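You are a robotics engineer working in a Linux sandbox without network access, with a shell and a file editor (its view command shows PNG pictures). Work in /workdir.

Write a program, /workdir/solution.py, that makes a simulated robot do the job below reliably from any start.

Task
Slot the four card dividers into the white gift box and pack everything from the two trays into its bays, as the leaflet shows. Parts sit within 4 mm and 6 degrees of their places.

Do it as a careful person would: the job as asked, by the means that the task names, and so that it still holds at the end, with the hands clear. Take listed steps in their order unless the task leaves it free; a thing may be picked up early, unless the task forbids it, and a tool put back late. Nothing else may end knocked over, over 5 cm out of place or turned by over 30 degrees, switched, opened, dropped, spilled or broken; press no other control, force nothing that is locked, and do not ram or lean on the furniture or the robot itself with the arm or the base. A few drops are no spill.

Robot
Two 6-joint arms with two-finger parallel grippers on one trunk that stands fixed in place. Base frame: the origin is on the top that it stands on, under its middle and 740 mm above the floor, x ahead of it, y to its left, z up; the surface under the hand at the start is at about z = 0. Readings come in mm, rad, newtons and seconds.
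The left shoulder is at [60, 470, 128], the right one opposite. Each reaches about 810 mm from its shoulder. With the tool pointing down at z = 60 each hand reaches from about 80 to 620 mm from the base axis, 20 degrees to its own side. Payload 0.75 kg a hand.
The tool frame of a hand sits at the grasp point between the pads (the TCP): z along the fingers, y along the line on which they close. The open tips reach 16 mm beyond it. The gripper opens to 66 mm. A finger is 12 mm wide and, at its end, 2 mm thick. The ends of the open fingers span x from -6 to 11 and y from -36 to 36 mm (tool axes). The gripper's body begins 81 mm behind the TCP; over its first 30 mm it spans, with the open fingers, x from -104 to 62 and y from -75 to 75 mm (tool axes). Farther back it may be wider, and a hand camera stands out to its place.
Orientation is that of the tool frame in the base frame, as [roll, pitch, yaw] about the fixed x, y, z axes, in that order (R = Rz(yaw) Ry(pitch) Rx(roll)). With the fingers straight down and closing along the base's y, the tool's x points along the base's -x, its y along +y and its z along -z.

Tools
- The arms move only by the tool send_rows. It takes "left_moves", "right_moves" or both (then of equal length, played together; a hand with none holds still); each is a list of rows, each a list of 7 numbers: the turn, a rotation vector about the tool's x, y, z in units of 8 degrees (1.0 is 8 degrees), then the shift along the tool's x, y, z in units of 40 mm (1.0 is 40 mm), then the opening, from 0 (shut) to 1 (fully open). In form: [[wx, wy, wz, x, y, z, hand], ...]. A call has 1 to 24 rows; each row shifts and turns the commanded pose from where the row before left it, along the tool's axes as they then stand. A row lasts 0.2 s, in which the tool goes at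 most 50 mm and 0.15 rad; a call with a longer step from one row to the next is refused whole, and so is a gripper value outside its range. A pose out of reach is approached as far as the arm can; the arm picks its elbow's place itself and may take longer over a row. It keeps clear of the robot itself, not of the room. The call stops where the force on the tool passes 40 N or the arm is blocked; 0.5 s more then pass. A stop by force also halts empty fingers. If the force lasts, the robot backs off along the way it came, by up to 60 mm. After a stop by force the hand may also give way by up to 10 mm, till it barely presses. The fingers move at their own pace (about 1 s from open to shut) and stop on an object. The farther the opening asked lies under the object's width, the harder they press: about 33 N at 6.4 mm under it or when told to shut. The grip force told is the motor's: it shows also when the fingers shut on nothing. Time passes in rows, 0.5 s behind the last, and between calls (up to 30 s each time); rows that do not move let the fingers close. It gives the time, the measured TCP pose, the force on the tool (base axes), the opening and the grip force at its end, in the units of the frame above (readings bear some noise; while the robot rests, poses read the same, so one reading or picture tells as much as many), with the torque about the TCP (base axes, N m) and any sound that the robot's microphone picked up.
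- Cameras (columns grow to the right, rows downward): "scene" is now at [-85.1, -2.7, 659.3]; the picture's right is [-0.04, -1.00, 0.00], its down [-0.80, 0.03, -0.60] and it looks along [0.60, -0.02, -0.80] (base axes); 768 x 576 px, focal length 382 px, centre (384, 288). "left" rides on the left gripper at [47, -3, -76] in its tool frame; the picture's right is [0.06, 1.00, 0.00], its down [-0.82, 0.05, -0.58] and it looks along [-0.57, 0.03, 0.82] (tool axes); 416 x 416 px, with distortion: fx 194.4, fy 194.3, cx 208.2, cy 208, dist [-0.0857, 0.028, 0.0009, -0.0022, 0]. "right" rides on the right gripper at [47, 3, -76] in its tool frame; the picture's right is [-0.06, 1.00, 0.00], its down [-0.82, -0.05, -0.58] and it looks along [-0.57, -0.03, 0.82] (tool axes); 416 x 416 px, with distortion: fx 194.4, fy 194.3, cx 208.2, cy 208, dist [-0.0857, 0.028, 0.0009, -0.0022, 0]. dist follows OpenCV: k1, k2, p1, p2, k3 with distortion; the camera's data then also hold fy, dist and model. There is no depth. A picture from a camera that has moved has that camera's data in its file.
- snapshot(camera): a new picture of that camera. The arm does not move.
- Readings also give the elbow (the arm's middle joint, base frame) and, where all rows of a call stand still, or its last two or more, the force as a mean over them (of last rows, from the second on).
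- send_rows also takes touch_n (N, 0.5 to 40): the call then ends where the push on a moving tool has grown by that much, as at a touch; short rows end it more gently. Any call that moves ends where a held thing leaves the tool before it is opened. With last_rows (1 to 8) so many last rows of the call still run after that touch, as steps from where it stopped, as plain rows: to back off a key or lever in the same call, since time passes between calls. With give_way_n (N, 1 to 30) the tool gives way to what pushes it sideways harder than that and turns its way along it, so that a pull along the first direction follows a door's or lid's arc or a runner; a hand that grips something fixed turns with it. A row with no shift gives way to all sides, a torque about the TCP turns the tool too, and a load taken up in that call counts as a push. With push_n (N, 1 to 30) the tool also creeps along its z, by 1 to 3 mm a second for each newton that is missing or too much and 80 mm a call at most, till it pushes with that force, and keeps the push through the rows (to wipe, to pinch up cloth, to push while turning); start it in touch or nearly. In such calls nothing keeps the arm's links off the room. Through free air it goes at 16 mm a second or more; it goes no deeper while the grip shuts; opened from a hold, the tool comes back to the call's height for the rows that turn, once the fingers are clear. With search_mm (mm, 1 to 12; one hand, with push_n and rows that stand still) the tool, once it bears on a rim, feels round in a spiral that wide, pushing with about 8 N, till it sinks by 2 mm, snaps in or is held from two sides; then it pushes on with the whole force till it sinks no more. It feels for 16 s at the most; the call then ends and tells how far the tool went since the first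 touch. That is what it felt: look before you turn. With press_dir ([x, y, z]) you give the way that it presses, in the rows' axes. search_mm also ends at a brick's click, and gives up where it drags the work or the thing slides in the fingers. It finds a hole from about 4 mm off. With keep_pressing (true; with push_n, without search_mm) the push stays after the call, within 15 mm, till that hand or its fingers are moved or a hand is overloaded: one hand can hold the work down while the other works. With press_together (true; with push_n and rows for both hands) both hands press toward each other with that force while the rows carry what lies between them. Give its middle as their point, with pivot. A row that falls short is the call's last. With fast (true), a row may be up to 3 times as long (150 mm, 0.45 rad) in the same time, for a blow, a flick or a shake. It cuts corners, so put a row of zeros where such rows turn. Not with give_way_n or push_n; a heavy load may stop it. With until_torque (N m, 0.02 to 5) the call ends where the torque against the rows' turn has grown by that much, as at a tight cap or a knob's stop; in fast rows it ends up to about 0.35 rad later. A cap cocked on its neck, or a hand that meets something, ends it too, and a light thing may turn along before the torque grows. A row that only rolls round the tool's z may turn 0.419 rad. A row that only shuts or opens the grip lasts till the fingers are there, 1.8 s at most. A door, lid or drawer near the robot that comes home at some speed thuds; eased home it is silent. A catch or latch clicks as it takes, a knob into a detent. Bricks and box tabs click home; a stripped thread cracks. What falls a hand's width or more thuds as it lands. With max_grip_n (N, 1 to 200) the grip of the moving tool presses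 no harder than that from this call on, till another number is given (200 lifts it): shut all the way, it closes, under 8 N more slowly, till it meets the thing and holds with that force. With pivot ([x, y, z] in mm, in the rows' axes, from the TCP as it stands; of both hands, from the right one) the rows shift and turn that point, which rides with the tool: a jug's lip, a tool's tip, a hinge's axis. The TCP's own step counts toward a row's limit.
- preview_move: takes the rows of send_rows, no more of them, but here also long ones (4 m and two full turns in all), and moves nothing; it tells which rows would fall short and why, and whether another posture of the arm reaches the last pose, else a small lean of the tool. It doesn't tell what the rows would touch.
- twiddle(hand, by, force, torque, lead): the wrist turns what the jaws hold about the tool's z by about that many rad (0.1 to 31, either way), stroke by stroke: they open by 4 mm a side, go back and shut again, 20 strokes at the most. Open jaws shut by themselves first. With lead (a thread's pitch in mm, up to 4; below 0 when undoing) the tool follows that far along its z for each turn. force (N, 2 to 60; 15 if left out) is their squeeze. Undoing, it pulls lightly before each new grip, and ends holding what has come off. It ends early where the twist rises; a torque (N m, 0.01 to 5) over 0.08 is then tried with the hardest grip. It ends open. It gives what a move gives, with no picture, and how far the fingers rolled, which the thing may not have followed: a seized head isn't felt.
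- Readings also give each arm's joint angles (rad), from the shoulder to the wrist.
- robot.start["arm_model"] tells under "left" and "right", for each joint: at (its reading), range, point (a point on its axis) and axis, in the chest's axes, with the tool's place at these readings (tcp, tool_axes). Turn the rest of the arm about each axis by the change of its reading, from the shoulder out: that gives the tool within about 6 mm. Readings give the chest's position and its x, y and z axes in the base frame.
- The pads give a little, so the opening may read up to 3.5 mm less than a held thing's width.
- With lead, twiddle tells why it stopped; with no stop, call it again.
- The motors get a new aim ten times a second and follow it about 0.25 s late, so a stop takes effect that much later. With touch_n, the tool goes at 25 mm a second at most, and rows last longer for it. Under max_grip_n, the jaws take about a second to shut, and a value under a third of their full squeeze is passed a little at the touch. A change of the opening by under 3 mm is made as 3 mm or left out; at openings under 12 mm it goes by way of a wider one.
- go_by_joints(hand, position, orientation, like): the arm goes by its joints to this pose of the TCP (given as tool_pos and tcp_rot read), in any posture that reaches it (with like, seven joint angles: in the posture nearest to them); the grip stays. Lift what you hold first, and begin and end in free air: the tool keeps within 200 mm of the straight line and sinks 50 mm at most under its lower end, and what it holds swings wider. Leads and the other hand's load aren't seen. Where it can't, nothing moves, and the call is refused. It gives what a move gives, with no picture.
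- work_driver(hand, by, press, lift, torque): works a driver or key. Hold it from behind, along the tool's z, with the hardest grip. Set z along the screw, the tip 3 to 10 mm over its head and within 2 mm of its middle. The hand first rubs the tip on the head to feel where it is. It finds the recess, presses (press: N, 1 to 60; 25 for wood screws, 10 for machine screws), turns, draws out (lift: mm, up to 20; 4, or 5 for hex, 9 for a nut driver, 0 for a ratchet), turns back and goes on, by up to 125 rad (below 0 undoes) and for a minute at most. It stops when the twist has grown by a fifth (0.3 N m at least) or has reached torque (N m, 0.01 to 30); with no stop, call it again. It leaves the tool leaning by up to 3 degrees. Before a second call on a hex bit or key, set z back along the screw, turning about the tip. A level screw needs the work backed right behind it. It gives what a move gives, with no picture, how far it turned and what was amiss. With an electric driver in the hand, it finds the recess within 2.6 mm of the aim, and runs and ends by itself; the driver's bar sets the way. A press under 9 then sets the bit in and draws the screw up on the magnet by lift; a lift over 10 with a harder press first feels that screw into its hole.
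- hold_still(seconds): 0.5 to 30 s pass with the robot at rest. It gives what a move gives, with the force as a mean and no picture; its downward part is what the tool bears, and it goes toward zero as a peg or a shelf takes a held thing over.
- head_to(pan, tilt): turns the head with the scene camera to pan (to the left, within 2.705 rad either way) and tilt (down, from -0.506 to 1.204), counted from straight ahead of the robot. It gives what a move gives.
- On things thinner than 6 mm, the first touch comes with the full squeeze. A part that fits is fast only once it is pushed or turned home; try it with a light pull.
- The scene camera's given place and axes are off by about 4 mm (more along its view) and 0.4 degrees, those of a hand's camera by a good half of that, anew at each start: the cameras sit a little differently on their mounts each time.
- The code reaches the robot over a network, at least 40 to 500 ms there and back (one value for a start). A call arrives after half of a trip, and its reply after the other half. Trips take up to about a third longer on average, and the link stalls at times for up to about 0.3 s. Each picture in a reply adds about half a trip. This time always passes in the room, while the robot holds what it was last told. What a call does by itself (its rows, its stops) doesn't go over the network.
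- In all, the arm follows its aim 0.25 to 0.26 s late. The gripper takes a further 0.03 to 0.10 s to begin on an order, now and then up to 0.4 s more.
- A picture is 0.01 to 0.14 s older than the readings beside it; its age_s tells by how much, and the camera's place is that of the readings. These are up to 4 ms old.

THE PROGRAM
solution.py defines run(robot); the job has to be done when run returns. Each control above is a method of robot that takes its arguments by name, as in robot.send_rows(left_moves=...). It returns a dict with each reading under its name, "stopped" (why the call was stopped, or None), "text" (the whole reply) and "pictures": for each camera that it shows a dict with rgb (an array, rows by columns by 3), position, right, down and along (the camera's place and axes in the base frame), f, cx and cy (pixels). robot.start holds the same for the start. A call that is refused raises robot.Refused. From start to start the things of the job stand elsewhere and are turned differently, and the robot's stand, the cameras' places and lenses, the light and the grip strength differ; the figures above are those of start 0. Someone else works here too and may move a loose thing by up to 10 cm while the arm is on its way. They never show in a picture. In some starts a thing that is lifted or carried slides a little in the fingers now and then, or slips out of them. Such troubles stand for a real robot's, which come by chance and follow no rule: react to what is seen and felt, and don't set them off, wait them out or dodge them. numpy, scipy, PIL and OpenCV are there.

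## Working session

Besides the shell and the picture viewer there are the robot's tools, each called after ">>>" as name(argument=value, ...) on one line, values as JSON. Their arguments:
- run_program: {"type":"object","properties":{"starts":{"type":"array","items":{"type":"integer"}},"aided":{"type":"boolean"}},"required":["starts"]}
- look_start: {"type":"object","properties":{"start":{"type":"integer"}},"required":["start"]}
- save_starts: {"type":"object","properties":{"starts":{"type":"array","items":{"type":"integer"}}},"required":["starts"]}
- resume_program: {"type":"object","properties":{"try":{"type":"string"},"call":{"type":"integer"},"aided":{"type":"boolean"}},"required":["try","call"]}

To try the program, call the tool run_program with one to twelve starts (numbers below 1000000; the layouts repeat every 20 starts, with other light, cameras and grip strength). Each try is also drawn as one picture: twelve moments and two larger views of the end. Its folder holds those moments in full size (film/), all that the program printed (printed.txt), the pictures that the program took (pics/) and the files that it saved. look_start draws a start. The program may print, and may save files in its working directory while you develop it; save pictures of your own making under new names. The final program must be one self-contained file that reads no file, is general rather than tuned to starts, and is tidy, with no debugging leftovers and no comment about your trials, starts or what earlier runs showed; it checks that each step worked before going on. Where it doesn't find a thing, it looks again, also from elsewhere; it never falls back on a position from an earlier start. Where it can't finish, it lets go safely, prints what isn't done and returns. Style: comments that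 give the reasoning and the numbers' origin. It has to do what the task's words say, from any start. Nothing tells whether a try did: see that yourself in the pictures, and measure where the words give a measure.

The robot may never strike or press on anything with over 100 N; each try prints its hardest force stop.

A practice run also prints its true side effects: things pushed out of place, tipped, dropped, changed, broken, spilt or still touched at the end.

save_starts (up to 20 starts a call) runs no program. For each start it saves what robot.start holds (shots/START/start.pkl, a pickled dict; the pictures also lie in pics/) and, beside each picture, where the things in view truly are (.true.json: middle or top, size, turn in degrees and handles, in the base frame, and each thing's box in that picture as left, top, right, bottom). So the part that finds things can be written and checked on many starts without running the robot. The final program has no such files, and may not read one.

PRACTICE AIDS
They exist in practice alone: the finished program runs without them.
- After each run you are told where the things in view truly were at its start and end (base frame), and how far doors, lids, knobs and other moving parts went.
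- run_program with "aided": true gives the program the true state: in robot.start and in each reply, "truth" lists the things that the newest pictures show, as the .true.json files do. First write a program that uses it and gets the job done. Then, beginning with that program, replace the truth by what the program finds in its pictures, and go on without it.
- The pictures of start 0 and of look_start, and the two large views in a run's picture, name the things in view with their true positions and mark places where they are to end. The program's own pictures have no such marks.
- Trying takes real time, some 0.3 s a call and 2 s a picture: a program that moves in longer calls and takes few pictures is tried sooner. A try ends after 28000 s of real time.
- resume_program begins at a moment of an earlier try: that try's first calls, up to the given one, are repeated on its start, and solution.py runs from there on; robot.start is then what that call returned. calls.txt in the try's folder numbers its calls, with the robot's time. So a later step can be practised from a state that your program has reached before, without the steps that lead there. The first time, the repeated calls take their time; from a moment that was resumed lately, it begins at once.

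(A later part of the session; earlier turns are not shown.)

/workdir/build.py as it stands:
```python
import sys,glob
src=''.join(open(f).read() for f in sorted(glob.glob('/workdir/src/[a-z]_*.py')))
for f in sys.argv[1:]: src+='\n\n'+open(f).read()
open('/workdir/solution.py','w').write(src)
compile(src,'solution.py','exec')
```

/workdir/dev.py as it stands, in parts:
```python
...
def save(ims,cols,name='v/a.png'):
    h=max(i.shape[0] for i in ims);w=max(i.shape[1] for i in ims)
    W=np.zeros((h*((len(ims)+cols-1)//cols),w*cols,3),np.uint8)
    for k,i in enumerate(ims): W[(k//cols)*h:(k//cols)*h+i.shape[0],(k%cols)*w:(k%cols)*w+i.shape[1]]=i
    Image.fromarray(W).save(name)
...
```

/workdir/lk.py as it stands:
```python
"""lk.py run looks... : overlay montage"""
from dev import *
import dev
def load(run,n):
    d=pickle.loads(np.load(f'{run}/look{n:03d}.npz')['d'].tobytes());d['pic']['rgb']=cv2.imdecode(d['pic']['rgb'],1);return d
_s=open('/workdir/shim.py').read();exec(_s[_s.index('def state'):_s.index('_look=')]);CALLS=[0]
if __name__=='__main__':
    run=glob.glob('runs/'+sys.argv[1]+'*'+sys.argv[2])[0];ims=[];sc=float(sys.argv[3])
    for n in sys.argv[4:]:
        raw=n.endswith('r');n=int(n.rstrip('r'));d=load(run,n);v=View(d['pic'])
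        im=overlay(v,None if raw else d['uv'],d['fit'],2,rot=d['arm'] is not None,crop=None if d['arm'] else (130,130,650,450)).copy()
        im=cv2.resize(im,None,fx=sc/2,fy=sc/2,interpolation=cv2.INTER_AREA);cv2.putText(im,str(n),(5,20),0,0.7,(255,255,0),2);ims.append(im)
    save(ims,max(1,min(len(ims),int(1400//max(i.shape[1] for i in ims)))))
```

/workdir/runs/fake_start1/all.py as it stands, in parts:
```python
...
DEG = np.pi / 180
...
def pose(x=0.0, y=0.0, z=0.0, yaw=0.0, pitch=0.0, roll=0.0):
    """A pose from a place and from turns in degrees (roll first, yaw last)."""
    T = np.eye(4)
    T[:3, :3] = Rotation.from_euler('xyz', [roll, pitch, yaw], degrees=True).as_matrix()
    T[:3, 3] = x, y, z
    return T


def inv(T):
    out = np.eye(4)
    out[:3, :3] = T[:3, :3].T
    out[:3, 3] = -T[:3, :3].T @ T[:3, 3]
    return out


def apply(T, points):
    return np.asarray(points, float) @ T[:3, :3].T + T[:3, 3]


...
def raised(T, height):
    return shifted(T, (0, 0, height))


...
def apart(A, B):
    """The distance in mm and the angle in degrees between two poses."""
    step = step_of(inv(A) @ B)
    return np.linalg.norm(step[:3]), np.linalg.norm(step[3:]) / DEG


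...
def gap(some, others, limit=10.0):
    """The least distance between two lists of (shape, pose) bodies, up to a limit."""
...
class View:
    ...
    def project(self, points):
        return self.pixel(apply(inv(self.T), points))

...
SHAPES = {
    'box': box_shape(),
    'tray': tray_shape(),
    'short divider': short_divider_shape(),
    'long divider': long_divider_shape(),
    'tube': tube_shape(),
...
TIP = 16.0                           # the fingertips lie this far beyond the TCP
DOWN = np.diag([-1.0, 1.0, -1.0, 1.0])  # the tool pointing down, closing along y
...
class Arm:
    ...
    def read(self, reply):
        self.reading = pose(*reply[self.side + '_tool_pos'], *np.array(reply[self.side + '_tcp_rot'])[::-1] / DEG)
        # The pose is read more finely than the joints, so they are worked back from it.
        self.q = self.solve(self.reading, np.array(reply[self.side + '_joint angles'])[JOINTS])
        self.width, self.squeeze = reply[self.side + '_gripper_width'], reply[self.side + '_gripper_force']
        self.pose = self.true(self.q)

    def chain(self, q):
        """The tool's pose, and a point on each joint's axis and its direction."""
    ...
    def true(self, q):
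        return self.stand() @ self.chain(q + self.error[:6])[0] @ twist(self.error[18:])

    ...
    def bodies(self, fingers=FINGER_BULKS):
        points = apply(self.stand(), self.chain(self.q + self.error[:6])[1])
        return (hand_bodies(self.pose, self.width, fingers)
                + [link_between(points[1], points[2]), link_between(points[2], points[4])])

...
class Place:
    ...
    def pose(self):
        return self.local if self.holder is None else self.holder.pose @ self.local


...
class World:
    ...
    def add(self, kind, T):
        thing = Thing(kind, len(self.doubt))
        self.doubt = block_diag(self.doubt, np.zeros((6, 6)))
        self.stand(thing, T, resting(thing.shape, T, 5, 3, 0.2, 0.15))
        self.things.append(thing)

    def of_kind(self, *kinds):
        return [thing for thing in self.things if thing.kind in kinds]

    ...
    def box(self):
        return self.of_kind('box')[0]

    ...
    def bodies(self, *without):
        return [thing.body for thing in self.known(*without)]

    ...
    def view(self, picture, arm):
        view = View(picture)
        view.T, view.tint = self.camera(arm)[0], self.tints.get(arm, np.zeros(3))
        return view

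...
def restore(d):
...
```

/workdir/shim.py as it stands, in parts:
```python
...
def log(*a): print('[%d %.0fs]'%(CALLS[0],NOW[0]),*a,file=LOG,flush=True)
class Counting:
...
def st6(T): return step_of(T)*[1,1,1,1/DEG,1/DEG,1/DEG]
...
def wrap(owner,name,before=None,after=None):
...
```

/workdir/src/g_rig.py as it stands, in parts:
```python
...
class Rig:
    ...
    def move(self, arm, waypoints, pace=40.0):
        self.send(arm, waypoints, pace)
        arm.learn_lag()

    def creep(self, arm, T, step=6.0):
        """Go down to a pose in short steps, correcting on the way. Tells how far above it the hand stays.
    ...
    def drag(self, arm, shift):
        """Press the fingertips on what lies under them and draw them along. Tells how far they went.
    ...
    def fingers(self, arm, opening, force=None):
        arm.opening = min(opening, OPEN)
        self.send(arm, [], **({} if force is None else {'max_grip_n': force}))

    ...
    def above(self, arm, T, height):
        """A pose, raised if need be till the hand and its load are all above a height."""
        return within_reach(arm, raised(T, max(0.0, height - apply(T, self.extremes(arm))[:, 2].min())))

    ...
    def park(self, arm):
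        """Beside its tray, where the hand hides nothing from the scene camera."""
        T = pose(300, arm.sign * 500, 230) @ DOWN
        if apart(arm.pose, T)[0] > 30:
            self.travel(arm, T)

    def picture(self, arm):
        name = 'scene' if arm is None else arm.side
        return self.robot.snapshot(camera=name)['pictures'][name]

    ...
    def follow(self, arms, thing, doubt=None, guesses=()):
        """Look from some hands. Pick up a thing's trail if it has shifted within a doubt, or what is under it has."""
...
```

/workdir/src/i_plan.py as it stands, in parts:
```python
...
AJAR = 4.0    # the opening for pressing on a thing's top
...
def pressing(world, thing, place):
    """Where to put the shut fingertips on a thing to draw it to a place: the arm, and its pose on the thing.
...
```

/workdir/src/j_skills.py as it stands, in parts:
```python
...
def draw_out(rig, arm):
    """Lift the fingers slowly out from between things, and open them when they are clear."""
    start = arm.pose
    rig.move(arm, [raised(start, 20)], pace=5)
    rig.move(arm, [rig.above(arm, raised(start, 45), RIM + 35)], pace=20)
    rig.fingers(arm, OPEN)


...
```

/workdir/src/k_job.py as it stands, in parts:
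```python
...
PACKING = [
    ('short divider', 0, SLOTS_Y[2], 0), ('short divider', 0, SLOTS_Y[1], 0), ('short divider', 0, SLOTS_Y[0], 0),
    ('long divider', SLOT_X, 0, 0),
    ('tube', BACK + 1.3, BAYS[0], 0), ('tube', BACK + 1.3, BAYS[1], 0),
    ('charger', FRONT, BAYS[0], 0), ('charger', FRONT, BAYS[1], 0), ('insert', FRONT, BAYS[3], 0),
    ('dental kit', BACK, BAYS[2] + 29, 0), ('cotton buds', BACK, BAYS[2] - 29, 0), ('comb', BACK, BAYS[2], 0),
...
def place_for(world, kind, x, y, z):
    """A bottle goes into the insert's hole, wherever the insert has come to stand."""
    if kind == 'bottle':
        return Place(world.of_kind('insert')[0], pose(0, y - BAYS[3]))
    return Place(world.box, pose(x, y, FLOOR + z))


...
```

```bash
cd /workdir && cat > t42.py <<'EOF'
from lk import *
R=[]
for run in sorted(glob.glob('runs/021_start*')):
  seen=set()
  for f in sorted(glob.glob(run+'/look*.npz')):
    d=pickle.loads(np.load(f)['d'].tobytes())
    if d['arm']!='left' or d['after']['calls'] in seen: continue
    seen.add(d['after']['calls']);w=restore(d['after']);L,Rr=w.arms
    if L.aim is None or Rr.aim is None or apart(L.pose,Rr.pose)[0]>350: continue
    g=gap(L.bodies(),Rr.bodies(),120)
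    e=[a.chain(a.q)[0][:3,3]-a.chain(a.aim-np.array([0,-22,-4.5,0,-1.5,0])/1000-np.array([2.5,20,7.5,2.5,3,3])/1000*a.heading)[0][:3,3] for a in w.arms]
    R.append((g,run[-1],f[-7:-4],*e))
R.sort(key=lambda r:r[0])
for r in R[:28]+R[28::25]: print('%.0f'%r[0],*r[1:])
EOF
python3 t42.py | sed 's/  */ /g'
```

```text
15 5 062 [-1.05 1.14 -2.27] [ 0.83 -0.12 -1.62]
17 5 060 [-1.04 1.34 -1.42] [ 0.83 -0.12 -1.62]
18 5 058 [-1.08 1.91 -4.11] [ 0.83 -0.22 -1.62]
19 5 072 [-0.72 1.19 -0.51] [ 0.83 -0.12 -1.52]
21 4 111 [ 0.55 -1.59 -1.86] [ 0.85 -1. -2.27]
21 4 113 [ 0.88 -1.51 -0.39] [ 0.95 -1. -2.27]
22 4 109 [ 1.45 -1.3 -4.85] [ 0.85 -1. -2.27]
22 4 107 [ 0.53 -1.51 -2.86] [ 0.85 -1.1 -2.27]
23 4 105 [ 0.77 -0.39 -2.38] [ 0.85 -1.1 -2.27]
23 4 215 [ 2.23 -0.24 -3.39] [-0.51 1. -2.24]
24 4 123 [ 2.6 -1.76 3.57] [ 0.95 -1. -2.17]
24 4 243 [ 1.24 -1.38 1.16] [-0.92 0.42 -4.78]
24 5 064 [-1.49 2.92 -5.9 ] [ 0.83 -0.12 -1.52]
25 3 114 [-1.47 -0.25 -2.79] [ 0.04 -0.48 1.95]
25 4 103 [ 1.2 0.47 -2.38] [ 0.85 -1.1 -2.27]
26 3 083 [-0.24 -0.53 5.76] [-2.02 -0.55 -1.08]
26 4 203 [ 2.23 -0.24 -3.39] [-0.69 0.33 -1.13]
26 3 112 [-0.73 -1.25 -2.9 ] [ 0.04 -0.58 1.85]
26 4 230 [-0.54 -0.17 -0.24] [-0.76 -0.12 -4.67]
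26 3 209 [ 0.38 1.18 -4.73] [-2.55 -1.12 2.75]
26 4 115 [ 0.62 -0.9 -1.98] [ 0.95 -1. -2.17]
27 4 228 [-0.54 -0.17 -0.24] [-0.29 -0.44 -4.56]
27 6 421 [-3.36 -2.71 -0.93] [-0.08 -1.74 3.56]
27 3 110 [-0.37 -1.47 -5.26] [ 0.04 -0.58 1.85]
28 3 108 [-0.51 -0.99 -4.45] [ 0.04 -0.58 1.85]
29 3 106 [-1.2 -2.29 -1.43] [ 0.04 -0.58 1.85]
29 6 148 [-1.13 -3.32 1.32] [ 2.72 0.81 -5.26]
29 5 066 [-0.62 2.34 -4.46] [ 0.83 -0.12 -1.52]
29 3 104 [-1.11 -1.17 -6.77] [ 0.04 -0.58 1.85]
32 3 308 [-1.05 -0.44 -3.52] [-3.7 -2.91 -0.23]
33 4 309 [ 0.69 -1.6 -0.36] [-1.1 -1.23 -3.85]
35 6 235 [-2.9 2.97 -5.53] [-3.47 -1.21 -3.33]
36 6 156 [-1.44 -2.04 0.47] [-3.77 -0.56 -1.16]
37 4 257 [ 2.23 -2.23 -1.06] [ 0. 0.98 -7.06]
38 6 154 [-0.94 1.39 -3.42] [-3.77 -0.66 -1.16]
39 4 177 [ 1.34 -2.54 -0.35] [-1.53 0.08 -1.97]
39 4 161 [ 0.75 -1.2 0.25] [-1.15 0.81 -9.38]
40 6 184 [-0.54 -1.43 3.26] [-1.26 0.32 -0.34]
41 6 182 [ 0.34 -1.61 5.96] [-1.26 0.32 -0.34]
42 5 308 [-1.79 -0.31 1.29] [ 0.84 -2.62 -1.79]
42 3 216 [-0.49 -1.29 -4.87] [-0.97 -1.76 0.37]
43 3 134 [-1.25 0.82 -0.1 ] [-2.39 0.19 -2.92]
43 6 058 [ 1.28 0.66 -1.03] [-0.26 0.33 -1.17]
44 3 295 [-0.18 -1.96 1.46] [-0.73 -2.24 5.72]
45 3 408 [-2.22 -5.7 0.16] [-1.67 -2.17 2.72]
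46 5 399 [-2.04 -2.03 3.11] [ 0.6 -3.08 -1.1 ]
47 5 233 [-1.45 -0.78 4.07] [-1.41 -2.72 -7.09]
48 4 311 [ 0.69 -1.6 -0.36] [ 0.74 0.49 -0.44]
51 5 070 [-1.56 2.06 -2.08] [ 0.83 -0.12 -1.52]
54 6 078 [-1.53 0.29 -2.75] [ 0.23 1.44 -0.67]
61 3 320 [ 0.02 -0.6 -1.43] [-1.48 -1.49 4.21]
87 6 275 [-8.7 -1.23 -0.37] [ 0.08 -1.58 -0.85]
```

```bash
cd /workdir && ls runs/021_start6/film; rm -f v/a.png; python3 -c "
import cv2,glob
im=cv2.imread(glob.glob('runs/021_start6/film/05*')[0]);print(im.shape);cv2.imwrite('v/a.png',cv2.resize(im[80:400,150:650],None,fx=2,fy=2))"
```

```text
00_0s.png
01_71s.png
02_161s.png
03_252s.png
04_481s.png
05_745s.png
06_1020s.png
07_1331s.png
08_1801s.png
09_2104s.png
10_2242s.png
11_2397s.png
(400, 640, 3)
```

View /workdir/v/a.png

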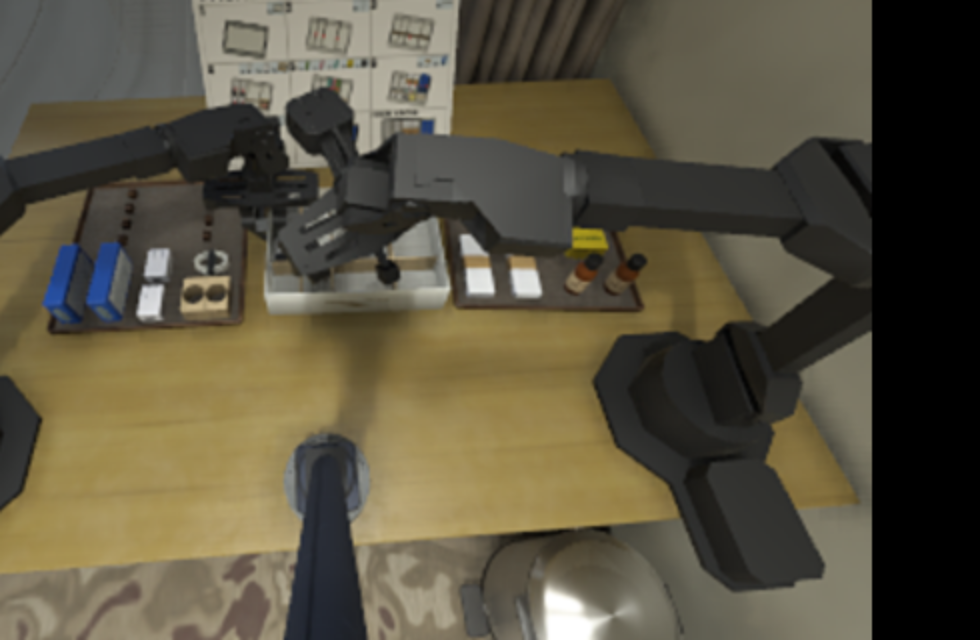

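```bash
cd /workdir && cat > x7.py <<'EOF'

def from_look(r,run,n):
    d=pickle.loads(np.load('/workdir/runs/%s/look%03d.npz'%(run,n))['d'].tobytes())['before'];CALLS[0]=d['calls']
    rig=Rig.__new__(Rig);rig.robot=r=Counting(r);rig.world=restore(d);rig.arms=rig.world.arms;r.start=dict(r.start,pictures=pickle.load(open('/workdir/shots/0/start.pkl','rb'))['pictures'])
    for t in rig.world.things: t.shape=SHAPES[t.kind]
    return rig
def run(robot):
    rig=from_look(robot,'021_start6',146 if robot.start['t']<700 else 154);w=rig.world;a=rig.arms[0]
    t=[t for t in w.of_kind('tube') if t.holder is w.box][0];place=place_for(w,*PACKING[4])
    def rec(r,s,rig,control,**k):
        log('tip',apply(inv(w.box.pose)@a.pose,(0,0,TIP)),'w',a.width,'F',r['left_wrist_force'],'sag',a.sag*1000,r['text'][:200].split('\n')[0]);rig.picture(rig.arms[1]);rig.picture(a)
    wrap(Rig,'call',None,rec)
    arm,tool=pressing(w,t,place);log('target',apply(inv(w.box.pose)@t.pose@tool,(0,0,TIP)))
    rig.fingers(arm, AJAR)
    rig.creep(arm, raised(t.pose @ tool, 1), 8)
    rig.drag(arm,np.array([0,-3.,0]))
EOF
python3 build.py shim.py x7.py
```

```text
(no output)
```

>>> resume_program(try="021_start6", call=482, aided=true)

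```text
start 6: the program ran to its end; ended at 760 s after 27 calls; force stops 0; side effects: gb box is still touched; picture: runs/022_start6/film.png
truly, at the start (base frame, mm): white gift box middle [326.0, -45.0, 31.0], turned -93.0 degrees; short divider middle [439.0, 249.0, 22.0], turned -90.0 degrees; short divider middle [407.0, 249.0, 22.0], turned -90.0 degrees; short divider middle [375.0, 250.0, 22.0], turned -90.0 degrees; long divider middle [472.0, 249.0, 22.0], turned -90.0 degrees; bottle insert middle [256.0, 163.0, 19.0], turned -90.0 degrees; gift bottle middle [245.0, -389.0, 46.0], turned -95.0 degrees; gift bottle middle [240.0, -449.0, 46.0], turned -95.0 degrees; spare battery middle [284.0, 358.0, 36.0], turned -90.0 degrees; travel charger middle [319.0, 242.0, 16.0], turned -90.0 degrees; cream gift tube middle [428.0, -252.0, 18.0], turned -95.0 degrees; spare battery middle [283.0, 300.0, 36.0], turned -90.0 degrees; travel charger middle [255.0, 243.0, 16.0], turned -90.0 degrees; cream gift tube middle [423.0, -315.0, 18.0], turned -95.0 degrees; coiled cable middle [322.0, 162.0, 13.0], turned 0.0 degrees; tea carton middle [314.0, -425.0, 19.0], turned -5.0 degrees
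truly, at the end (base frame, mm): white gift box middle [323.0, -66.0, 31.0], turned -91.0 degrees; short divider middle [324.0, 15.0, 22.0], turned -1.0 degrees; short divider middle [323.0, -32.0, 22.0], turned -1.0 degrees; short divider middle [321.0, -123.0, 22.0], turned -1.0 degrees; long divider middle [295.0, -66.0, 22.0], turned -91.0 degrees; bottle insert middle [256.0, 163.0, 19.0], turned -90.0 degrees; gift bottle middle [245.0, -389.0, 46.0], turned -95.0 degrees; gift bottle middle [240.0, -449.0, 46.0], turned -95.0 degrees; spare battery middle [284.0, 358.0, 36.0], turned -91.0 degrees; travel charger middle [319.0, 242.0, 16.0], turned -90.0 degrees; cream gift tube middle [357.0, 39.0, 18.0], turned -90.0 degrees; spare battery middle [283.0, 300.0, 36.0], turned -91.0 degrees; travel charger middle [255.0, 243.0, 16.0], turned -90.0 degrees; coiled cable middle [322.0, 162.0, 13.0], turned 0.0 degrees; tea carton middle [314.0, -425.0, 19.0], turned -5.0 degrees; banded face towel middle [290.0, -247.0, 13.0], turned -95.0 degrees
```

```bash
cd /workdir && sed 's/  */ /g' runs/022_start6/log.txt | cut -c1-200; ls runs/022_start6/pics | grep png | tr '\n' ' '; rm -f v/a.png; python3 -c "
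import cv2,glob,numpy as np
f=sorted(glob.glob('runs/022_start6/pics/*right.png'))[-9:][:8]
ims=[cv2.resize(cv2.imread(x)[::-1,::-1][150:330,110:290],(340,340),interpolation=cv2.INTER_CUBIC) for x in f]
cv2.imwrite('v/a.png',np.vstack([np.hstack(ims[:4]),np.hstack(ims[4:8])]))"
```

```text
[482 0s] target [ 0.8 109.9 28.1]
[483 745s] tip [ 2.1 115.3 69.7] w 3.4 F [-1.4, 4.7, 0.8] sag [ -1.1 -19.6 -6.5 -2.7 4.4 -5.7] t: 745.2
[486 747s] tip [ 1.6 112.3 58.9] w 3.6 F [2.2, -0.3, 6.6] sag [ -1.1 -19.6 -6.5 -2.7 4.4 -5.7] t: 747.4
[489 749s] tip [ -0.3 111.7 46.7] w 3.4 F [3.0, -2.7, 4.2] sag [ -0.1 -21. -5.2 -1.4 0.7 -4. ] t: 749.4
[492 751s] tip [ 1.1 109.3 37.6] w 3.6 F [1.6, -2.0, 6.6] sag [ -0.5 -21.9 -8.9 -0.3 2.8 -5.1] t: 751.3
[495 753s] tip [ 0.1 109.8 27.6] w 3.6 F [-0.6, 0.9, 4.6] sag [ -0.7 -23. -5.4 -0.2 -0.2 -5.6] t: 753.3
[498 755s] tip [ -4.4 112.6 15.9] w 3.6 F [1.3, -4.1, 4.7] sag [ -0.8 -23.6 -5.1 -1.1 -0.5 -6.1] t: 754.7
[500 755s] force [ 0. 0. -3.] tip [323. 68.2 16.1]
[501 756s] tip [ -4.9 112.5 12.5] w 3.2 F [-8.0, 15.7, 8.1] sag [ -0.8 -23.6 -5.1 -1.1 -0.5 -6.1] t: 756.5
[503 756s] force [ 0. 0. -3.] tip [322.5 68.1 12.7]
[504 758s] tip [ -5.6 109.1 13.3] w 3.6 F [-7.2, 16.1, 0.2] sag [ -0.8 -23.6 -5.1 -1.1 -0.5 -6.1] t: 758.5
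[506 758s] force [ 0. -0.4 -3. ] tip [321.6 64.8 13.5]
[507 760s] tip [ -5.7 109.2 12.6] w 3.4 F [-3.8, 8.6, 3.2] sag [ -0.8 -23.6 -5.1 -1.1 -0.5 -6.1] t: 759.8
[509 760s] force [ 0. 0. -3.] tip [321.5 64.9 12.8]
[509 760s] drag [ 0. -3. 0.] went [-1.4 -3.5 -0. ]
532_right.png 535_right.png 536_left.png 538_right.png 539_left.png 541_right.png 542_left.png 544_right.png 545_left.png 547_right.png 548_left.png 550_right.png 551_left.png 553_right.png 554_left.png 556_right.png 557_left.png 559_right.png 560_left.png 
```

View /workdir/v/a.png

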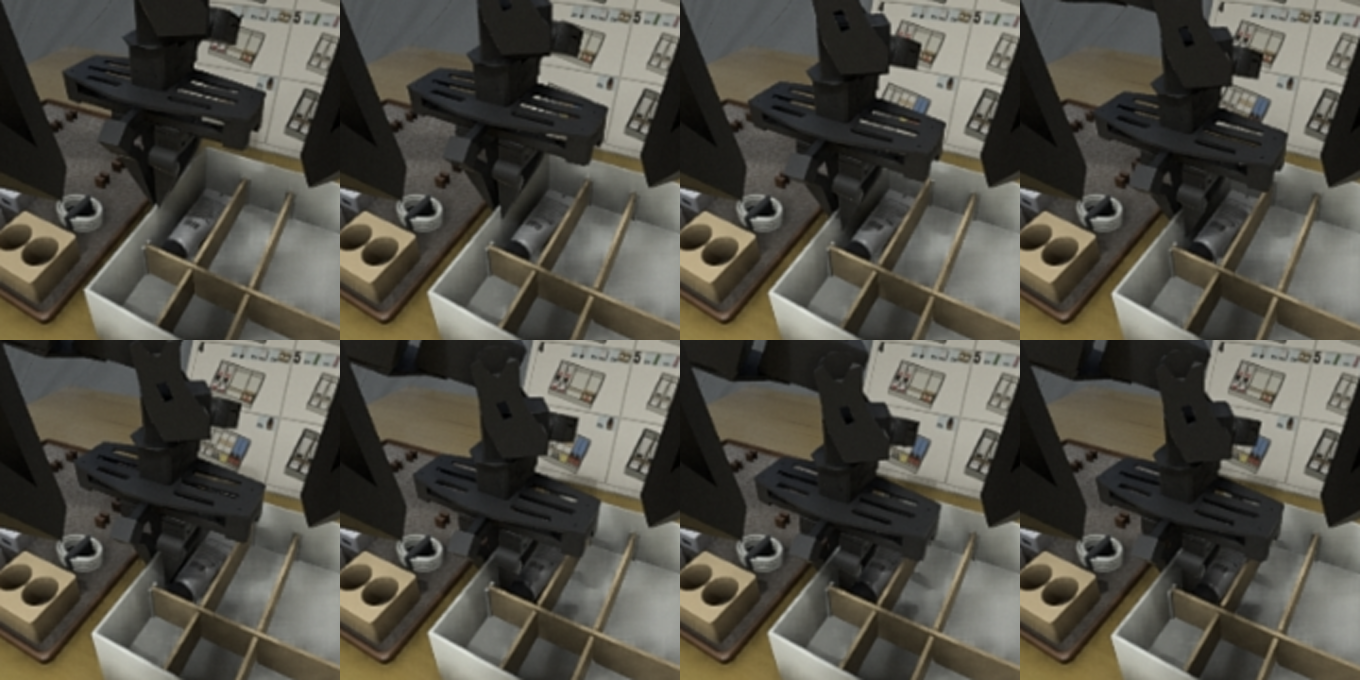

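```bash
cd /workdir && python3 - <<'EOF'
s=open('x7.py').read()
i=s.index("    def rec(")
s=s[:i]+'''    def rec(r,s,rig,control,**k): LASTR[0]=r
    wrap(Rig,'call',None,rec)
    def rec2(r,s,rig,arm,wp,*x,**k):
        if arm is a:
            B=inv(w.box.pose);tp=lambda T:apply(B@T,(0,0,TIP))
            log('want',tp(wp[-1]) if wp else '','cmd',tp(a.true(a.aim)),'tip',tp(a.pose),'lag',(a.aim-a.q)*1000,'h',a.heading[1:3],'F',LASTR[0]['left_wrist_force'],'gap %.0f'%gap(a.bodies(),rig.arms[1].bodies(),200),[l for l in LASTR[0]['text'].split('\\n') if not l.startswith(('t:','left_','right_','chest','head'))][:2])
    wrap(Rig,'send',None,rec2)
    arm,tool=pressing(w,t,place);log('target',apply(inv(w.box.pose)@t.pose@tool,(0,0,TIP)),st6(t.pose@tool@DOWN))
    for k in range(2):
        rig.move(a,[rig.above(a,a.pose,100)])
        rig.fingers(arm, AJAR)
        rig.creep(arm, raised(t.pose @ tool, 1), 8)
        rig.picture(rig.arms[1])
        draw_out(rig,a)
        rig.follow([a],t)
        rig.park(rig.arms[1])
LASTR=[0]
'''
open('x7.py','w').write(s)
EOF
python3 build.py shim.py x7.py; grep -h -A12 "== ease \(dental\|towel\|charger\)" runs/021_start[34]/log.txt | grep "== ease\|force \[ 0.  0. -3" | sed 's/  */ /g' | cut -c1-80 | head -20
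```

```text
[551 856s] == ease charger [-2.3 0. -0.2 -0. 0. -2.1]
[563 886s] force [ 0. 0. -3.] tip [281.3 -10. 28.2]
[564 887s] force [ 0. 0. -3.] tip [281.3 -10.1 28.2]
[569 894s] force [ 0. 0. -3.] tip [284.1 -9.6 27.8]
[711 1102s] == ease dental kit [-0.9 -2.8 -0. 0. 0.1 0.5]
[725 1132s] force [ 0. 0. -3.] tip [370.2 -61.1 20. ]
[726 1134s] force [ 0. 0. -3.] tip [370.4 -60.9 20. ]
[729 1138s] force [ 0. 0. -3.] tip [373.1 -56.8 20.4]
[801 1252s] == ease dental kit [ 1.1 -1.2 0.1 -0.5 -0.4 0.6]
[815 1284s] force [ 0. 0. -3.] tip [372.4 -57.1 19.9]
[816 1285s] force [ 0. 0. -3.] tip [372.4 -57. 20.1]
[821 1291s] force [ 0. 0. -3.] tip [372. -55.8 20.3]
[1049 1644s] == ease towel [ 0.3 -2.6 0. 0. 0.2 -0.1]
[1061 1671s] force [ 0. 0. -3.] tip [370.4 -67.2 38.4]
[1062 1673s] force [ 0. 0. -3.] tip [370.7 -66.8 38.3]
[1066 1678s] force [ 0. 0. -3.] tip [371.8 -63.1 38.5]
[727 1146s] == ease dental kit [-3. -3.8 0.2 -0.2 -0.3 1. ]
[743 1179s] force [ 0. 0. -3.] tip [397.3 -27.3 20.3]
[744 1181s] force [ 0. 0. -3.] tip [397.9 -26.6 20.4]
[746 1183s] force [ 0. 0. -3.] tip [399.8 -23.3 20.4]
```

>>> resume_program(try="021_start6", call=482, aided=true)

```text
start 6: the program ran to its end; ended at 803 s after 35 calls; force stops 0; side effects: none; picture: runs/023_start6/film.png
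truly, at the start (base frame, mm): white gift box middle [326.0, -45.0, 31.0], turned -93.0 degrees; short divider middle [439.0, 249.0, 22.0], turned -90.0 degrees; short divider middle [407.0, 249.0, 22.0], turned -90.0 degrees; short divider middle [375.0, 250.0, 22.0], turned -90.0 degrees; long divider middle [472.0, 249.0, 22.0], turned -90.0 degrees; bottle insert middle [256.0, 163.0, 19.0], turned -90.0 degrees; gift bottle middle [245.0, -389.0, 46.0], turned -95.0 degrees; gift bottle middle [240.0, -449.0, 46.0], turned -95.0 degrees; spare battery middle [284.0, 358.0, 36.0], turned -90.0 degrees; travel charger middle [319.0, 242.0, 16.0], turned -90.0 degrees; cream gift tube middle [428.0, -252.0, 18.0], turned -95.0 degrees; spare battery middle [283.0, 300.0, 36.0], turned -90.0 degrees; travel charger middle [255.0, 243.0, 16.0], turned -90.0 degrees; cream gift tube middle [423.0, -315.0, 18.0], turned -95.0 degrees; coiled cable middle [322.0, 162.0, 13.0], turned 0.0 degrees; tea carton middle [314.0, -425.0, 19.0], turned -5.0 degrees
truly, at the end (base frame, mm): white gift box middle [323.0, -46.0, 31.0], turned -92.0 degrees; short divider middle [326.0, 35.0, 22.0], turned -2.0 degrees; short divider middle [324.0, -12.0, 22.0], turned -2.0 degrees; short divider middle [321.0, -103.0, 22.0], turned -2.0 degrees; long divider middle [296.0, -45.0, 22.0], turned -92.0 degrees; bottle insert middle [256.0, 163.0, 19.0], turned -90.0 degrees; gift bottle middle [245.0, -389.0, 46.0], turned -95.0 degrees; gift bottle middle [240.0, -449.0, 46.0], turned -95.0 degrees; spare battery middle [284.0, 358.0, 36.0], turned -91.0 degrees; travel charger middle [319.0, 242.0, 16.0], turned -90.0 degrees; cream gift tube middle [360.0, 60.0, 18.0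], turned -96.0 degrees; spare battery middle [283.0, 300.0, 36.0], turned -91.0 degrees; travel charger middle [255.0, 243.0, 16.0], turned -90.0 degrees; cream gift tube middle [423.0, -315.0, 18.0], turned -95.0 degrees; coiled cable middle [322.0, 162.0, 13.0], turned 0.0 degrees; tea carton middle [314.0, -425.0, 19.0], turned -5.0 degrees
```

```bash
cd /workdir && sed 's/  */ /g; s/\[ /[/g' runs/023_start6/log.txt | cut -c1-230
```

```text
[482 0s] target [0.8 109.9 28.1] [328.1 65.3 44.3 0. 0. -1.8]
[483 742s] want [0.6 113.6 100. ] cmd [4.3 112.6 125.7] tip [1.7 114.4 99.3] lag [-0.5 -40.7 -21.7 -2.1 16.8 -4.3] h [-1. -1.] F [0.1, -0.5, -7.4] gap 39 ["left joints allow a turn about the tool's z of: [4.014, -1.92]"]
[484 746s] want cmd [4.3 112.6 125.7] tip [3. 114.5 103. ] lag [2.8 -38. -13.6 -4.5 9.4 -1.7] h [-1. -1.] F [0.6, -2.2, -4.2] gap 40 ["left joints allow a turn about the tool's z of: [4.014, -1.92]"]
[485 748s] want [0.9 110. 95.6] cmd [0.6 109.3 95. ] tip [1.2 110.6 92.8] lag [2.5 -1.8 -4.5 0.2 2.6 -3.6] h [1. 0.4] F [2.6, -1.5, 5.3] gap 36 ["left joints allow a turn about the tool's z of: [4.014, -1.92]"]
[486 749s] want [0.9 110. 84.8] cmd [-0.3 109.9 84.1] tip [0.3 109.8 82. ] lag [0.8 -6.1 3.1 0.1 -0.6 -5.6] h [1. 1.] F [2.7, -2.9, 4.6] gap 36 ["left joints allow a turn about the tool's z of: [4.014, -1.92]"]
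[487 751s] want [0.9 110. 74.4] cmd [1.1 110.8 74.8] tip [0.1 110.5 73.4] lag [-1.4 -4.7 3.1 -1.5 -4.4 -9. ] h [1. 1.] F [1.2, -2.7, 5.2] gap 37 ["left joints allow a turn about the tool's z of: [4.014, -1.92]"]
[488 753s] want [0.9 109.9 66. ] cmd [1.7 110.8 66.8] tip [0.3 110.4 66.3] lag [-1. -2.4 2.4 -4.4 -4.8 -7.2] h [1. 1.] F [2.3, -2.1, 5.0] gap 41 ["left joints allow a turn about the tool's z of: [4.014, -1.92]"]
[489 755s] want [0.9 109.9 58.8] cmd [1.9 110.5 59.5] tip [1. 109.4 59.1] lag [-0.7 -7.7 11.7 -5.2 -11.7 -5. ] h [1. 1.] F [1.7, -3.2, 5.7] gap 38 ["left joints allow a turn about the tool's z of: [4.014, -1.92]"]
[490 757s] want [0.9 109.9 51.6] cmd [2. 110.8 52.1] tip [1.1 109.4 51.2] lag [-1.5 -6.9 8.7 -3.7 -6.8 -4.4] h [1. 1.] F [1.4, -2.6, 5.0] gap 44 ["left joints allow a turn about the tool's z of: [4.014, -1.92]"]
[491 759s] want [0.9 109.9 43.8] cmd [2. 111.1 44.6] tip [0.3 110.5 42.4] lag [-1.8 -4.9 1. -4.2 -1.4 -4.3] h [1. 1.] F [1.6, -2.7, 4.8] gap 51 ["left joints allow a turn about the tool's z of: [4.014, -1.92]"]
[492 760s] want [0.9 109.9 35.8] cmd [2.3 110.9 37.1] tip [0.8 109.9 38.6] lag [-1.6 2.4 1.3 -5. -3.5 -3.8] h [1. 1.] F [1.6, -2.1, 7.0] gap 52 ["left joints allow a turn about the tool's z of: [4.014, -1.92]"]
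[493 762s] want [0.9 109.9 29.1] cmd [2.3 110.9 29.2] tip [0.6 107.8 35.3] lag [-4.5 9.3 5. -5.4 -5. -7.1] h [1. 1.] F [0.8, -2.4, 12.9] gap 51 ["left joints allow a turn about the tool's z of: [4.014, -1.92]"]
[494 764s] want [0.9 109.9 29.1] cmd [3. 112.1 26.8] tip [0.4 107.1 34.3] lag [-7.1 13.5 3. -8.2 1.1 -10.4] h [1. 1.] F [4.3, -9.7, 16.8] gap 51 ["left joints allow a turn about the tool's z of: [4.014, -1.92]"]
[496 766s] want [0.5 107.1 54.3] cmd [6.7 104.7 78.9] tip [0.2 108.9 54.1] lag [-2.8 -35.2 -25.2 -5.9 13.5 -5.4] h [-1. -1.] F [-0.6, -0.3, -7.4] gap 41 ["left joints allow a turn about the tool's z of: [4.014, -1.92]"]
[497 768s] want [0.5 107.2 97.1] cmd [4.2 105.3 121.6] tip [0.9 108.2 98.9] lag [0.4 -32.4 -22.3 -4.5 11.4 -4.6] h [-1. -1.] F [-0.6, 1.6, -7.4] gap 36 ["left joints allow a turn about the tool's z of: [4.014, -1.92]"]
[498 770s] want cmd [4.2 105.3 121.6] tip [1.4 107.3 101.7] lag [-1.6 -31.9 -13.8 -0.4 5.1 -6.9] h [-1. -1.] F [9.6, -15.0, 0.8] gap 36 ["left joints allow a turn about the tool's z of: [4.014, -1.92]"]
[499 770s] look 0 left fit 0.85 innov 0.5 0.15 
[499 770s] follow tube 0.87/81 on 0.87 TRUE [32.6 107.1 17.8] yaw -3 tilt 2 est [33.4 107.9 17. ]
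[501 775s] want [1.4 107.1 102. ] cmd [4.8 104.9 125.9] tip [0.9 108.1 102.5] lag [0.4 -35.6 -18.9 -6.2 4.1 -3.6] h [-1. -1.] F [0.2, -0.2, -7.5] gap 200 ["left joints allow a turn about the tool's z of: [4.014, -1.92]"]
[502 779s] want cmd [4.8 104.9 125.9] tip [1.5 107.7 104.8] lag [0.1 -31.7 -17.6 -4.2 5.1 -4.1] h [-1. -1.] F [2.7, -3.4, -4.2] gap 200 ["left joints allow a turn about the tool's z of: [4.014, -1.92]"]
[503 781s] want [1.3 109.9 97.2] cmd [5.3 108.8 99.3] tip [1.5 111. 95.7] lag [-4.1 6.5 -23.1 1.1 9.2 -7.9] h [1. -1.] F [-9.0, 14.1, -2.6] gap 200 ["left joints allow a turn about the tool's z of: [4.014, -1.92]"]
[504 783s] want [1.3 109.9 88.3] cmd [3.4 110.5 86.5] tip [1.4 110.5 85.4] lag [-3.1 2. -7.4 -0.6 3.6 -6.8] h [1. 1.] F [-0.7, 0.5, 3.4] gap 200 ["left joints allow a turn about the tool's z of: [4.014, -1.92]"]
[505 784s] want [1.2 109.8 77.4] cmd [2.7 109.7 76.8] tip [1.9 109.9 76.1] lag [-0.9 -1.5 0.1 -0.4 -2.3 -5.5] h [1. 1.] F [1.2, -1.1, 5.6] gap 200 ["left joints allow a turn about the tool's z of: [4.014, -1.92]"]
[506 786s] want [1.2 109.8 68.3] cmd [1.9 109.4 68.2] tip [1.3 109.3 67.8] lag [-1.2 -3.6 4.8 -0. -7. -7.6] h [1. 1.] F [1.4, -2.7, 6.0] gap 200 ["left joints allow a turn about the tool's z of: [4.014, -1.92]"]
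[507 788s] want [1.2 109.8 60. ] cmd [2.4 109.9 60.1] tip [0.9 109.7 59.3] lag [-2.6 -4.8 5.2 -0.3 -8.8 -11.2] h [1. 1.] F [2.6, -2.1, 5.6] gap 200 ["left joints allow a turn about the tool's z of: [4.014, -1.92]"]
[508 790s] want [1.2 109.8 51.7] cmd [2.8 110.1 52.1] tip [1.2 109.4 50.9] lag [-3.4 -6.4 6.9 -0.3 -8.6 -10.2] h [1. 1.] F [0.0, -0.2, 4.5] gap 200 ["left joints allow a turn about the tool's z of: [4.014, -1.92]"]
[509 792s] want [1.2 109.8 43.7] cmd [2.9 110.4 44.4] tip [1.6 109.4 43.6] lag [-4. -6.4 8.4 1.3 -9.5 -12.1] h [1. 1.] F [2.0, -3.3, 4.7] gap 200 ["left joints allow a turn about the tool's z of: [4.014, -1.92]"]
[510 793s] want [1.2 109.8 36.4] cmd [2.9 110.6 37.1] tip [1. 108.7 38.5] lag [-4.9 -2.2 8.6 -1.1 -9.4 -12.3] h [1. 1.] F [1.1, -4.1, 6.7] gap 200 ["left joints allow a turn about the tool's z of: [4.014, -2.094]"]
[511 795s] want [1.2 109.8 29.1] cmd [3.3 111.3 29. ] tip [0.7 106.2 35. ] lag [-4.7 5.8 11. -13.9 -6.8 -7.8] h [1. 1.] F [-0.1, -4.6, 13.1] gap 200 ["left joints allow a turn about the tool's z of: [4.014, -1.92]"]
[512 797s] want [1.2 109.8 29.1] cmd [3.7 113.5 26.7] tip [1.1 106.6 34.5] lag [-7.6 11.2 8.1 -11.9 1.5 -6.2] h [1. 1.] F [4.4, -10.7, 16.6] gap 200 ["left joints allow a turn about the tool's z of: [4.014, -1.92]"]
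[514 799s] want [1.2 106.7 54.5] cmd [7.6 105.9 74.4] tip [2.5 109.6 50.9] lag [-2.5 -37.5 -17. -2.4 9. -4.1] h [-1. -1.] F [0.1, -1.2, -7.8] gap 200 ["left joints allow a turn about the tool's z of: [4.014, -1.92]"]
[515 801s] want [1.2 106.7 97.1] cmd [3.9 105. 118.6] tip [1.2 107.6 95.1] lag [-1.9 -43.6 -5.9 2.8 -3.8 -3.8] h [-1. -1.] F [-0.4, 0.4, -8.1] gap 200 ["left joints allow a turn about the tool's z of: [4.014, -1.92]"]
[516 803s] want cmd [3.9 105. 118.6] tip [-0.1 106.3 97.4] lag [-4.6 -39. -6.1 0.2 -3. -6.6] h [-1. -1.] F [6.9, -10.0, -3.0] gap 200 ["left joints allow a turn about the tool's z of: [4.014, -1.92]"]
[517 803s] look 1 left fit 0.86 innov 0.5 0.07 
[517 803s] follow tube 0.76/84 on 0.88 TRUE [33.5 107.1 17.8] yaw -4 tilt 2 est [33.6 107.7 17. ]
```

```bash
cd /workdir && ls runs/023_start6/pics | grep png | tr '\n' ' '; rm -f v/a.png; python3 -c "
import cv2,glob,numpy as np
f=sorted(glob.glob('runs/023_start6/pics/*right.png'))[1:2]+sorted(glob.glob('runs/022_start6/pics/*right.png'))[0:2]
g=lambda im:np.clip(255*(im/255.)**0.6,0,255).astype(np.uint8)
ims=[g(cv2.resize(cv2.imread(x)[::-1,::-1][190:320,130:260],(460,460),interpolation=cv2.INTER_CUBIC)) for x in f]
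f=sorted(glob.glob('runs/022_start6/pics/*left.png'))
ims2=[g(cv2.resize(cv2.imread(x)[::-1,::-1],(460,460),interpolation=cv2.INTER_CUBIC)) for x in (f[0],f[3],f[5])]
cv2.imwrite('v/a.png',np.vstack([np.hstack(ims),np.hstack(ims2)]))"
```

```text
533_right.png 546_right.png 550_left.png 565_right.png 569_left.png 
```

View /workdir/v/a.png

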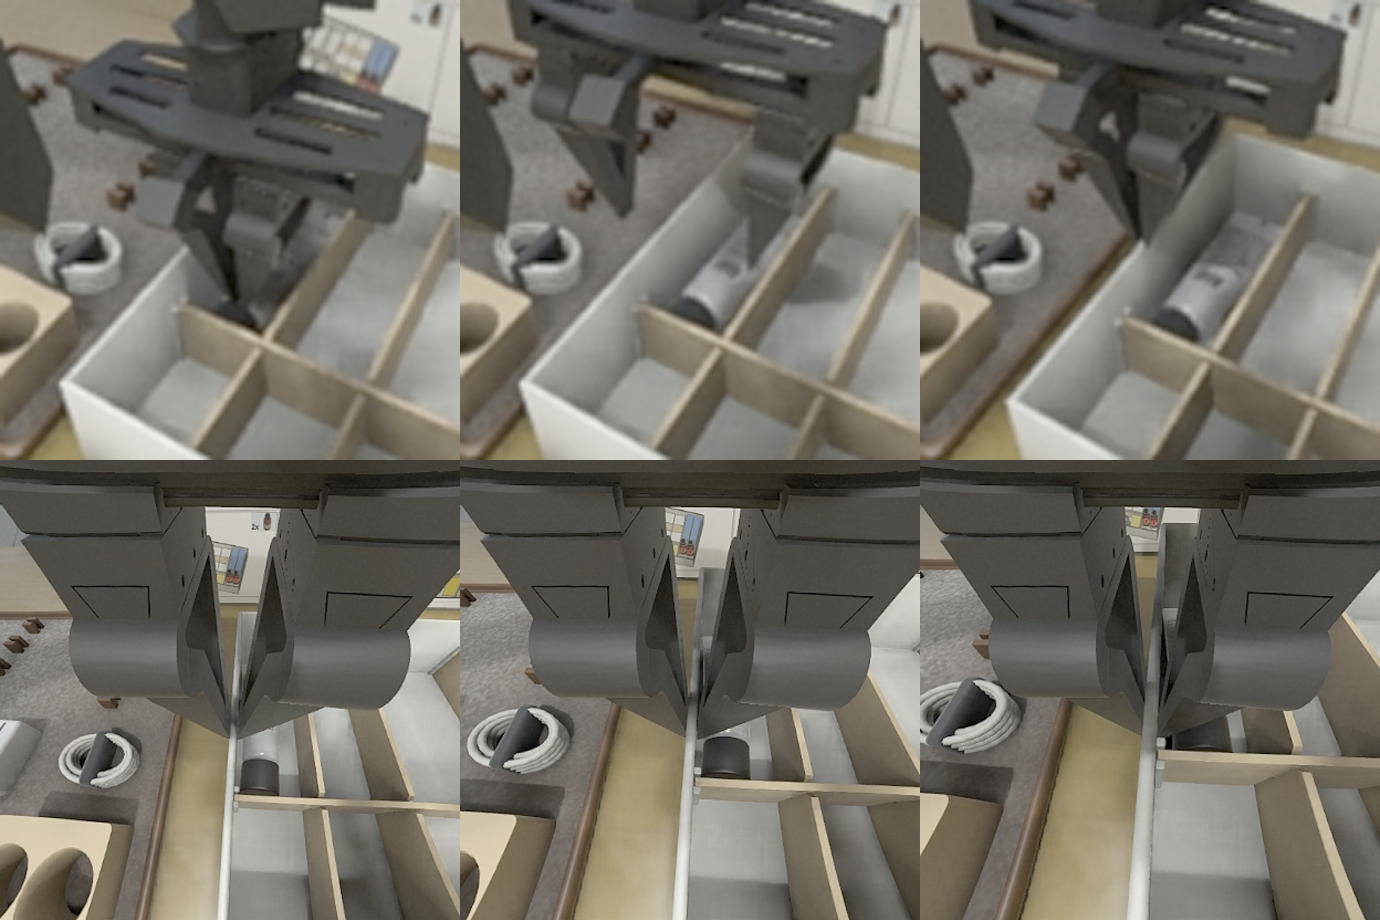

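```bash
cd /workdir && cat > t43.py <<'EOF'
from lk import *
for s in sys.argv[2].split(','):
  for n in map(int,sys.argv[3:]):
    d=load('runs/%s_start%s'%(sys.argv[1],s),n);w=restore(d['before'])
    for a in w.arms[:1] if n<400 else w.arms: print(s,n,a.side[0],'q',a.error[:6]/DEG,'foot',a.error[6:9],a.error[9:12]/DEG,'mount',a.error[12:15],'sd',np.sqrt(np.diag(w.doubt))[a.at+12:a.at+15],'slack',a.error[18:21],'box z',w.box.pose[2,3].round(1))
EOF
python3 t43.py 021 6 9 60 146 400 | sed 's/  */ /g; s/\[ /[/g';python3 t43.py 021 3,4,5 400 | sed 's/  */ /g; s/\[ /[/g'
cat > t44.py <<'EOF'
from lk import *
ims=[]
for a in sys.argv[1:]:
    r,s,n=a.split(':');d=load(f'runs/{r}_start{s}',int(n));w=restore(d['after']);arm=next(x for x in w.arms if x.side==d['arm']);o=w.arms[arm is w.arms[0]];v=w.view(d['pic'],arm)
    tips=apply(w.arms[0].pose,[(x,s*w.arms[0].width/2,TIP) for s in(-1,1) for x in (-1.3,8.9)]);uv=v.project(tips);c=uv.mean(0);h=max(50,np.abs(uv-c).max()+20);k=660/(2*h)
    im=cv2.warpAffine(v.rgb,np.array([[k,0,-(c[0]-h)*k],[0,k,-(c[1]-h)*k]]),(660,660),flags=cv2.INTER_CUBIC);im=np.clip(255*(im/255.)**0.6,0,255).astype(np.uint8)
    for q in uv: cv2.circle(im,tuple(int(x) for x in np.round((q-c+h)*k)),3,(255,0,0),-1)
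    for q in v.project(apply(w.box.pose,[(x,129.5,62) for x in range(-95,96,10)])): cv2.circle(im,tuple(int(x) for x in np.round((q-c+h)*k)),2,(0,255,0),-1)
    ims.append(im[::-1,::-1].copy())
save(ims,2)
EOF
rm -f v/a.png; python3 t44.py 021:6:154 021:6:155
```

```text
6 9 l q [-0.99 0.87 -0.24 3.98 -0.55 -1.34] foot [-4.81 6.43 10.87] [-1.19 0.15 0.18] mount [1.17 -0.23 3.89] sd [0.27 0.25 0.26] slack [0.02 -0.01 -0.02] box z -0.1
6 60 l q [-0.7 0.55 0.02 4.01 -0.39 -1.32] foot [-1.99 5.19 9.08] [-1.12 -0.07 0.51] mount [1.88 -0.42 3.22] sd [0.22 0.24 0.25] slack [3.44 0.7 0.05] box z 0.1
6 146 l q [-0.78 -0.11 -0.13 3.93 -0.17 -1.37] foot [-2.12 5.61 8.68] [-0.58 0.41 0.48] mount [2.58 -0.71 2.64] sd [0.16 0.21 0.23] slack [-0. -0.75 -0.48] box z -0.0
6 400 l q [-0.33 -0.41 -0.01 4.05 -0.14 -1.42] foot [0.28 7.29 6.22] [-0.37 0.57 0.82] mount [2.63 0.03 -0.25] sd [0.13 0.19 0.18] slack [-0.11 -0.51 -0.61] box z 0.2
6 400 r q [-0.19 -0.18 -0.42 -0.61 -2.23 -0.07] foot [-9.34 2.04 -0.53] [-0.05 0.47 0.33] mount [-0.65 2.01 -0.57] sd [0.15 0.2 0.19] slack [-0.01 -0.01 -0.05] box z 0.2
3 400 l q [0.06 -0.13 0.31 0.51 0.61 -1.33] foot [1.65 -1.99 1.53] [0.06 0.22 0.21] mount [1.75 0.37 0.49] sd [0.13 0.18 0.17] slack [-0. -0. 0.] box z -0.0
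3 400 r q [-0.16 -0.01 -0.67 -0.96 2.62 0.21] foot [0.76 -1.33 0.56] [-0.31 0.54 0.24] mount [0.19 -0.48 -4.8 ] sd [0.15 0.21 0.2 ] slack [0.11 -0.12 -0.42] box z -0.0
4 400 l q [0.44 0.17 -0.05 -2.02 -0.49 1.21] foot [-1.63 -0.09 2.05] [0.11 0.08 -0.14] mount [2.07 1.12 -0.14] sd [0.13 0.19 0.17] slack [0. -0. 0.] box z 0.2
4 400 r q [0.36 0.09 -0.46 -1.5 0.01 0.88] foot [-2.07 1.05 -0.22] [-0.12 0.25 0.15] mount [-1.26 1.22 -0.02] sd [0.15 0.2 0.19] slack [0.15 0.4 -0.16] box z 0.2
5 400 l q [0.87 0.11 0. -4.22 -0.01 3.6 ] foot [-2.24 -3.02 2.13] [0.49 0.08 -0.52] mount [1.94 -0.42 -0.76] sd [0.13 0.18 0.17] slack [-0.21 -0.19 -0.02] box z 0.1
5 400 r q [-0.12 -0.29 -0.3 -1.25 1.55 -2.76] foot [-2.83 0.28 0.24] [-0.13 0.57 0.32] mount [-0.85 1.21 5.4 ] sd [0.15 0.2 0.19] slack [0.34 0.05 -0.26] box z 0.1
```

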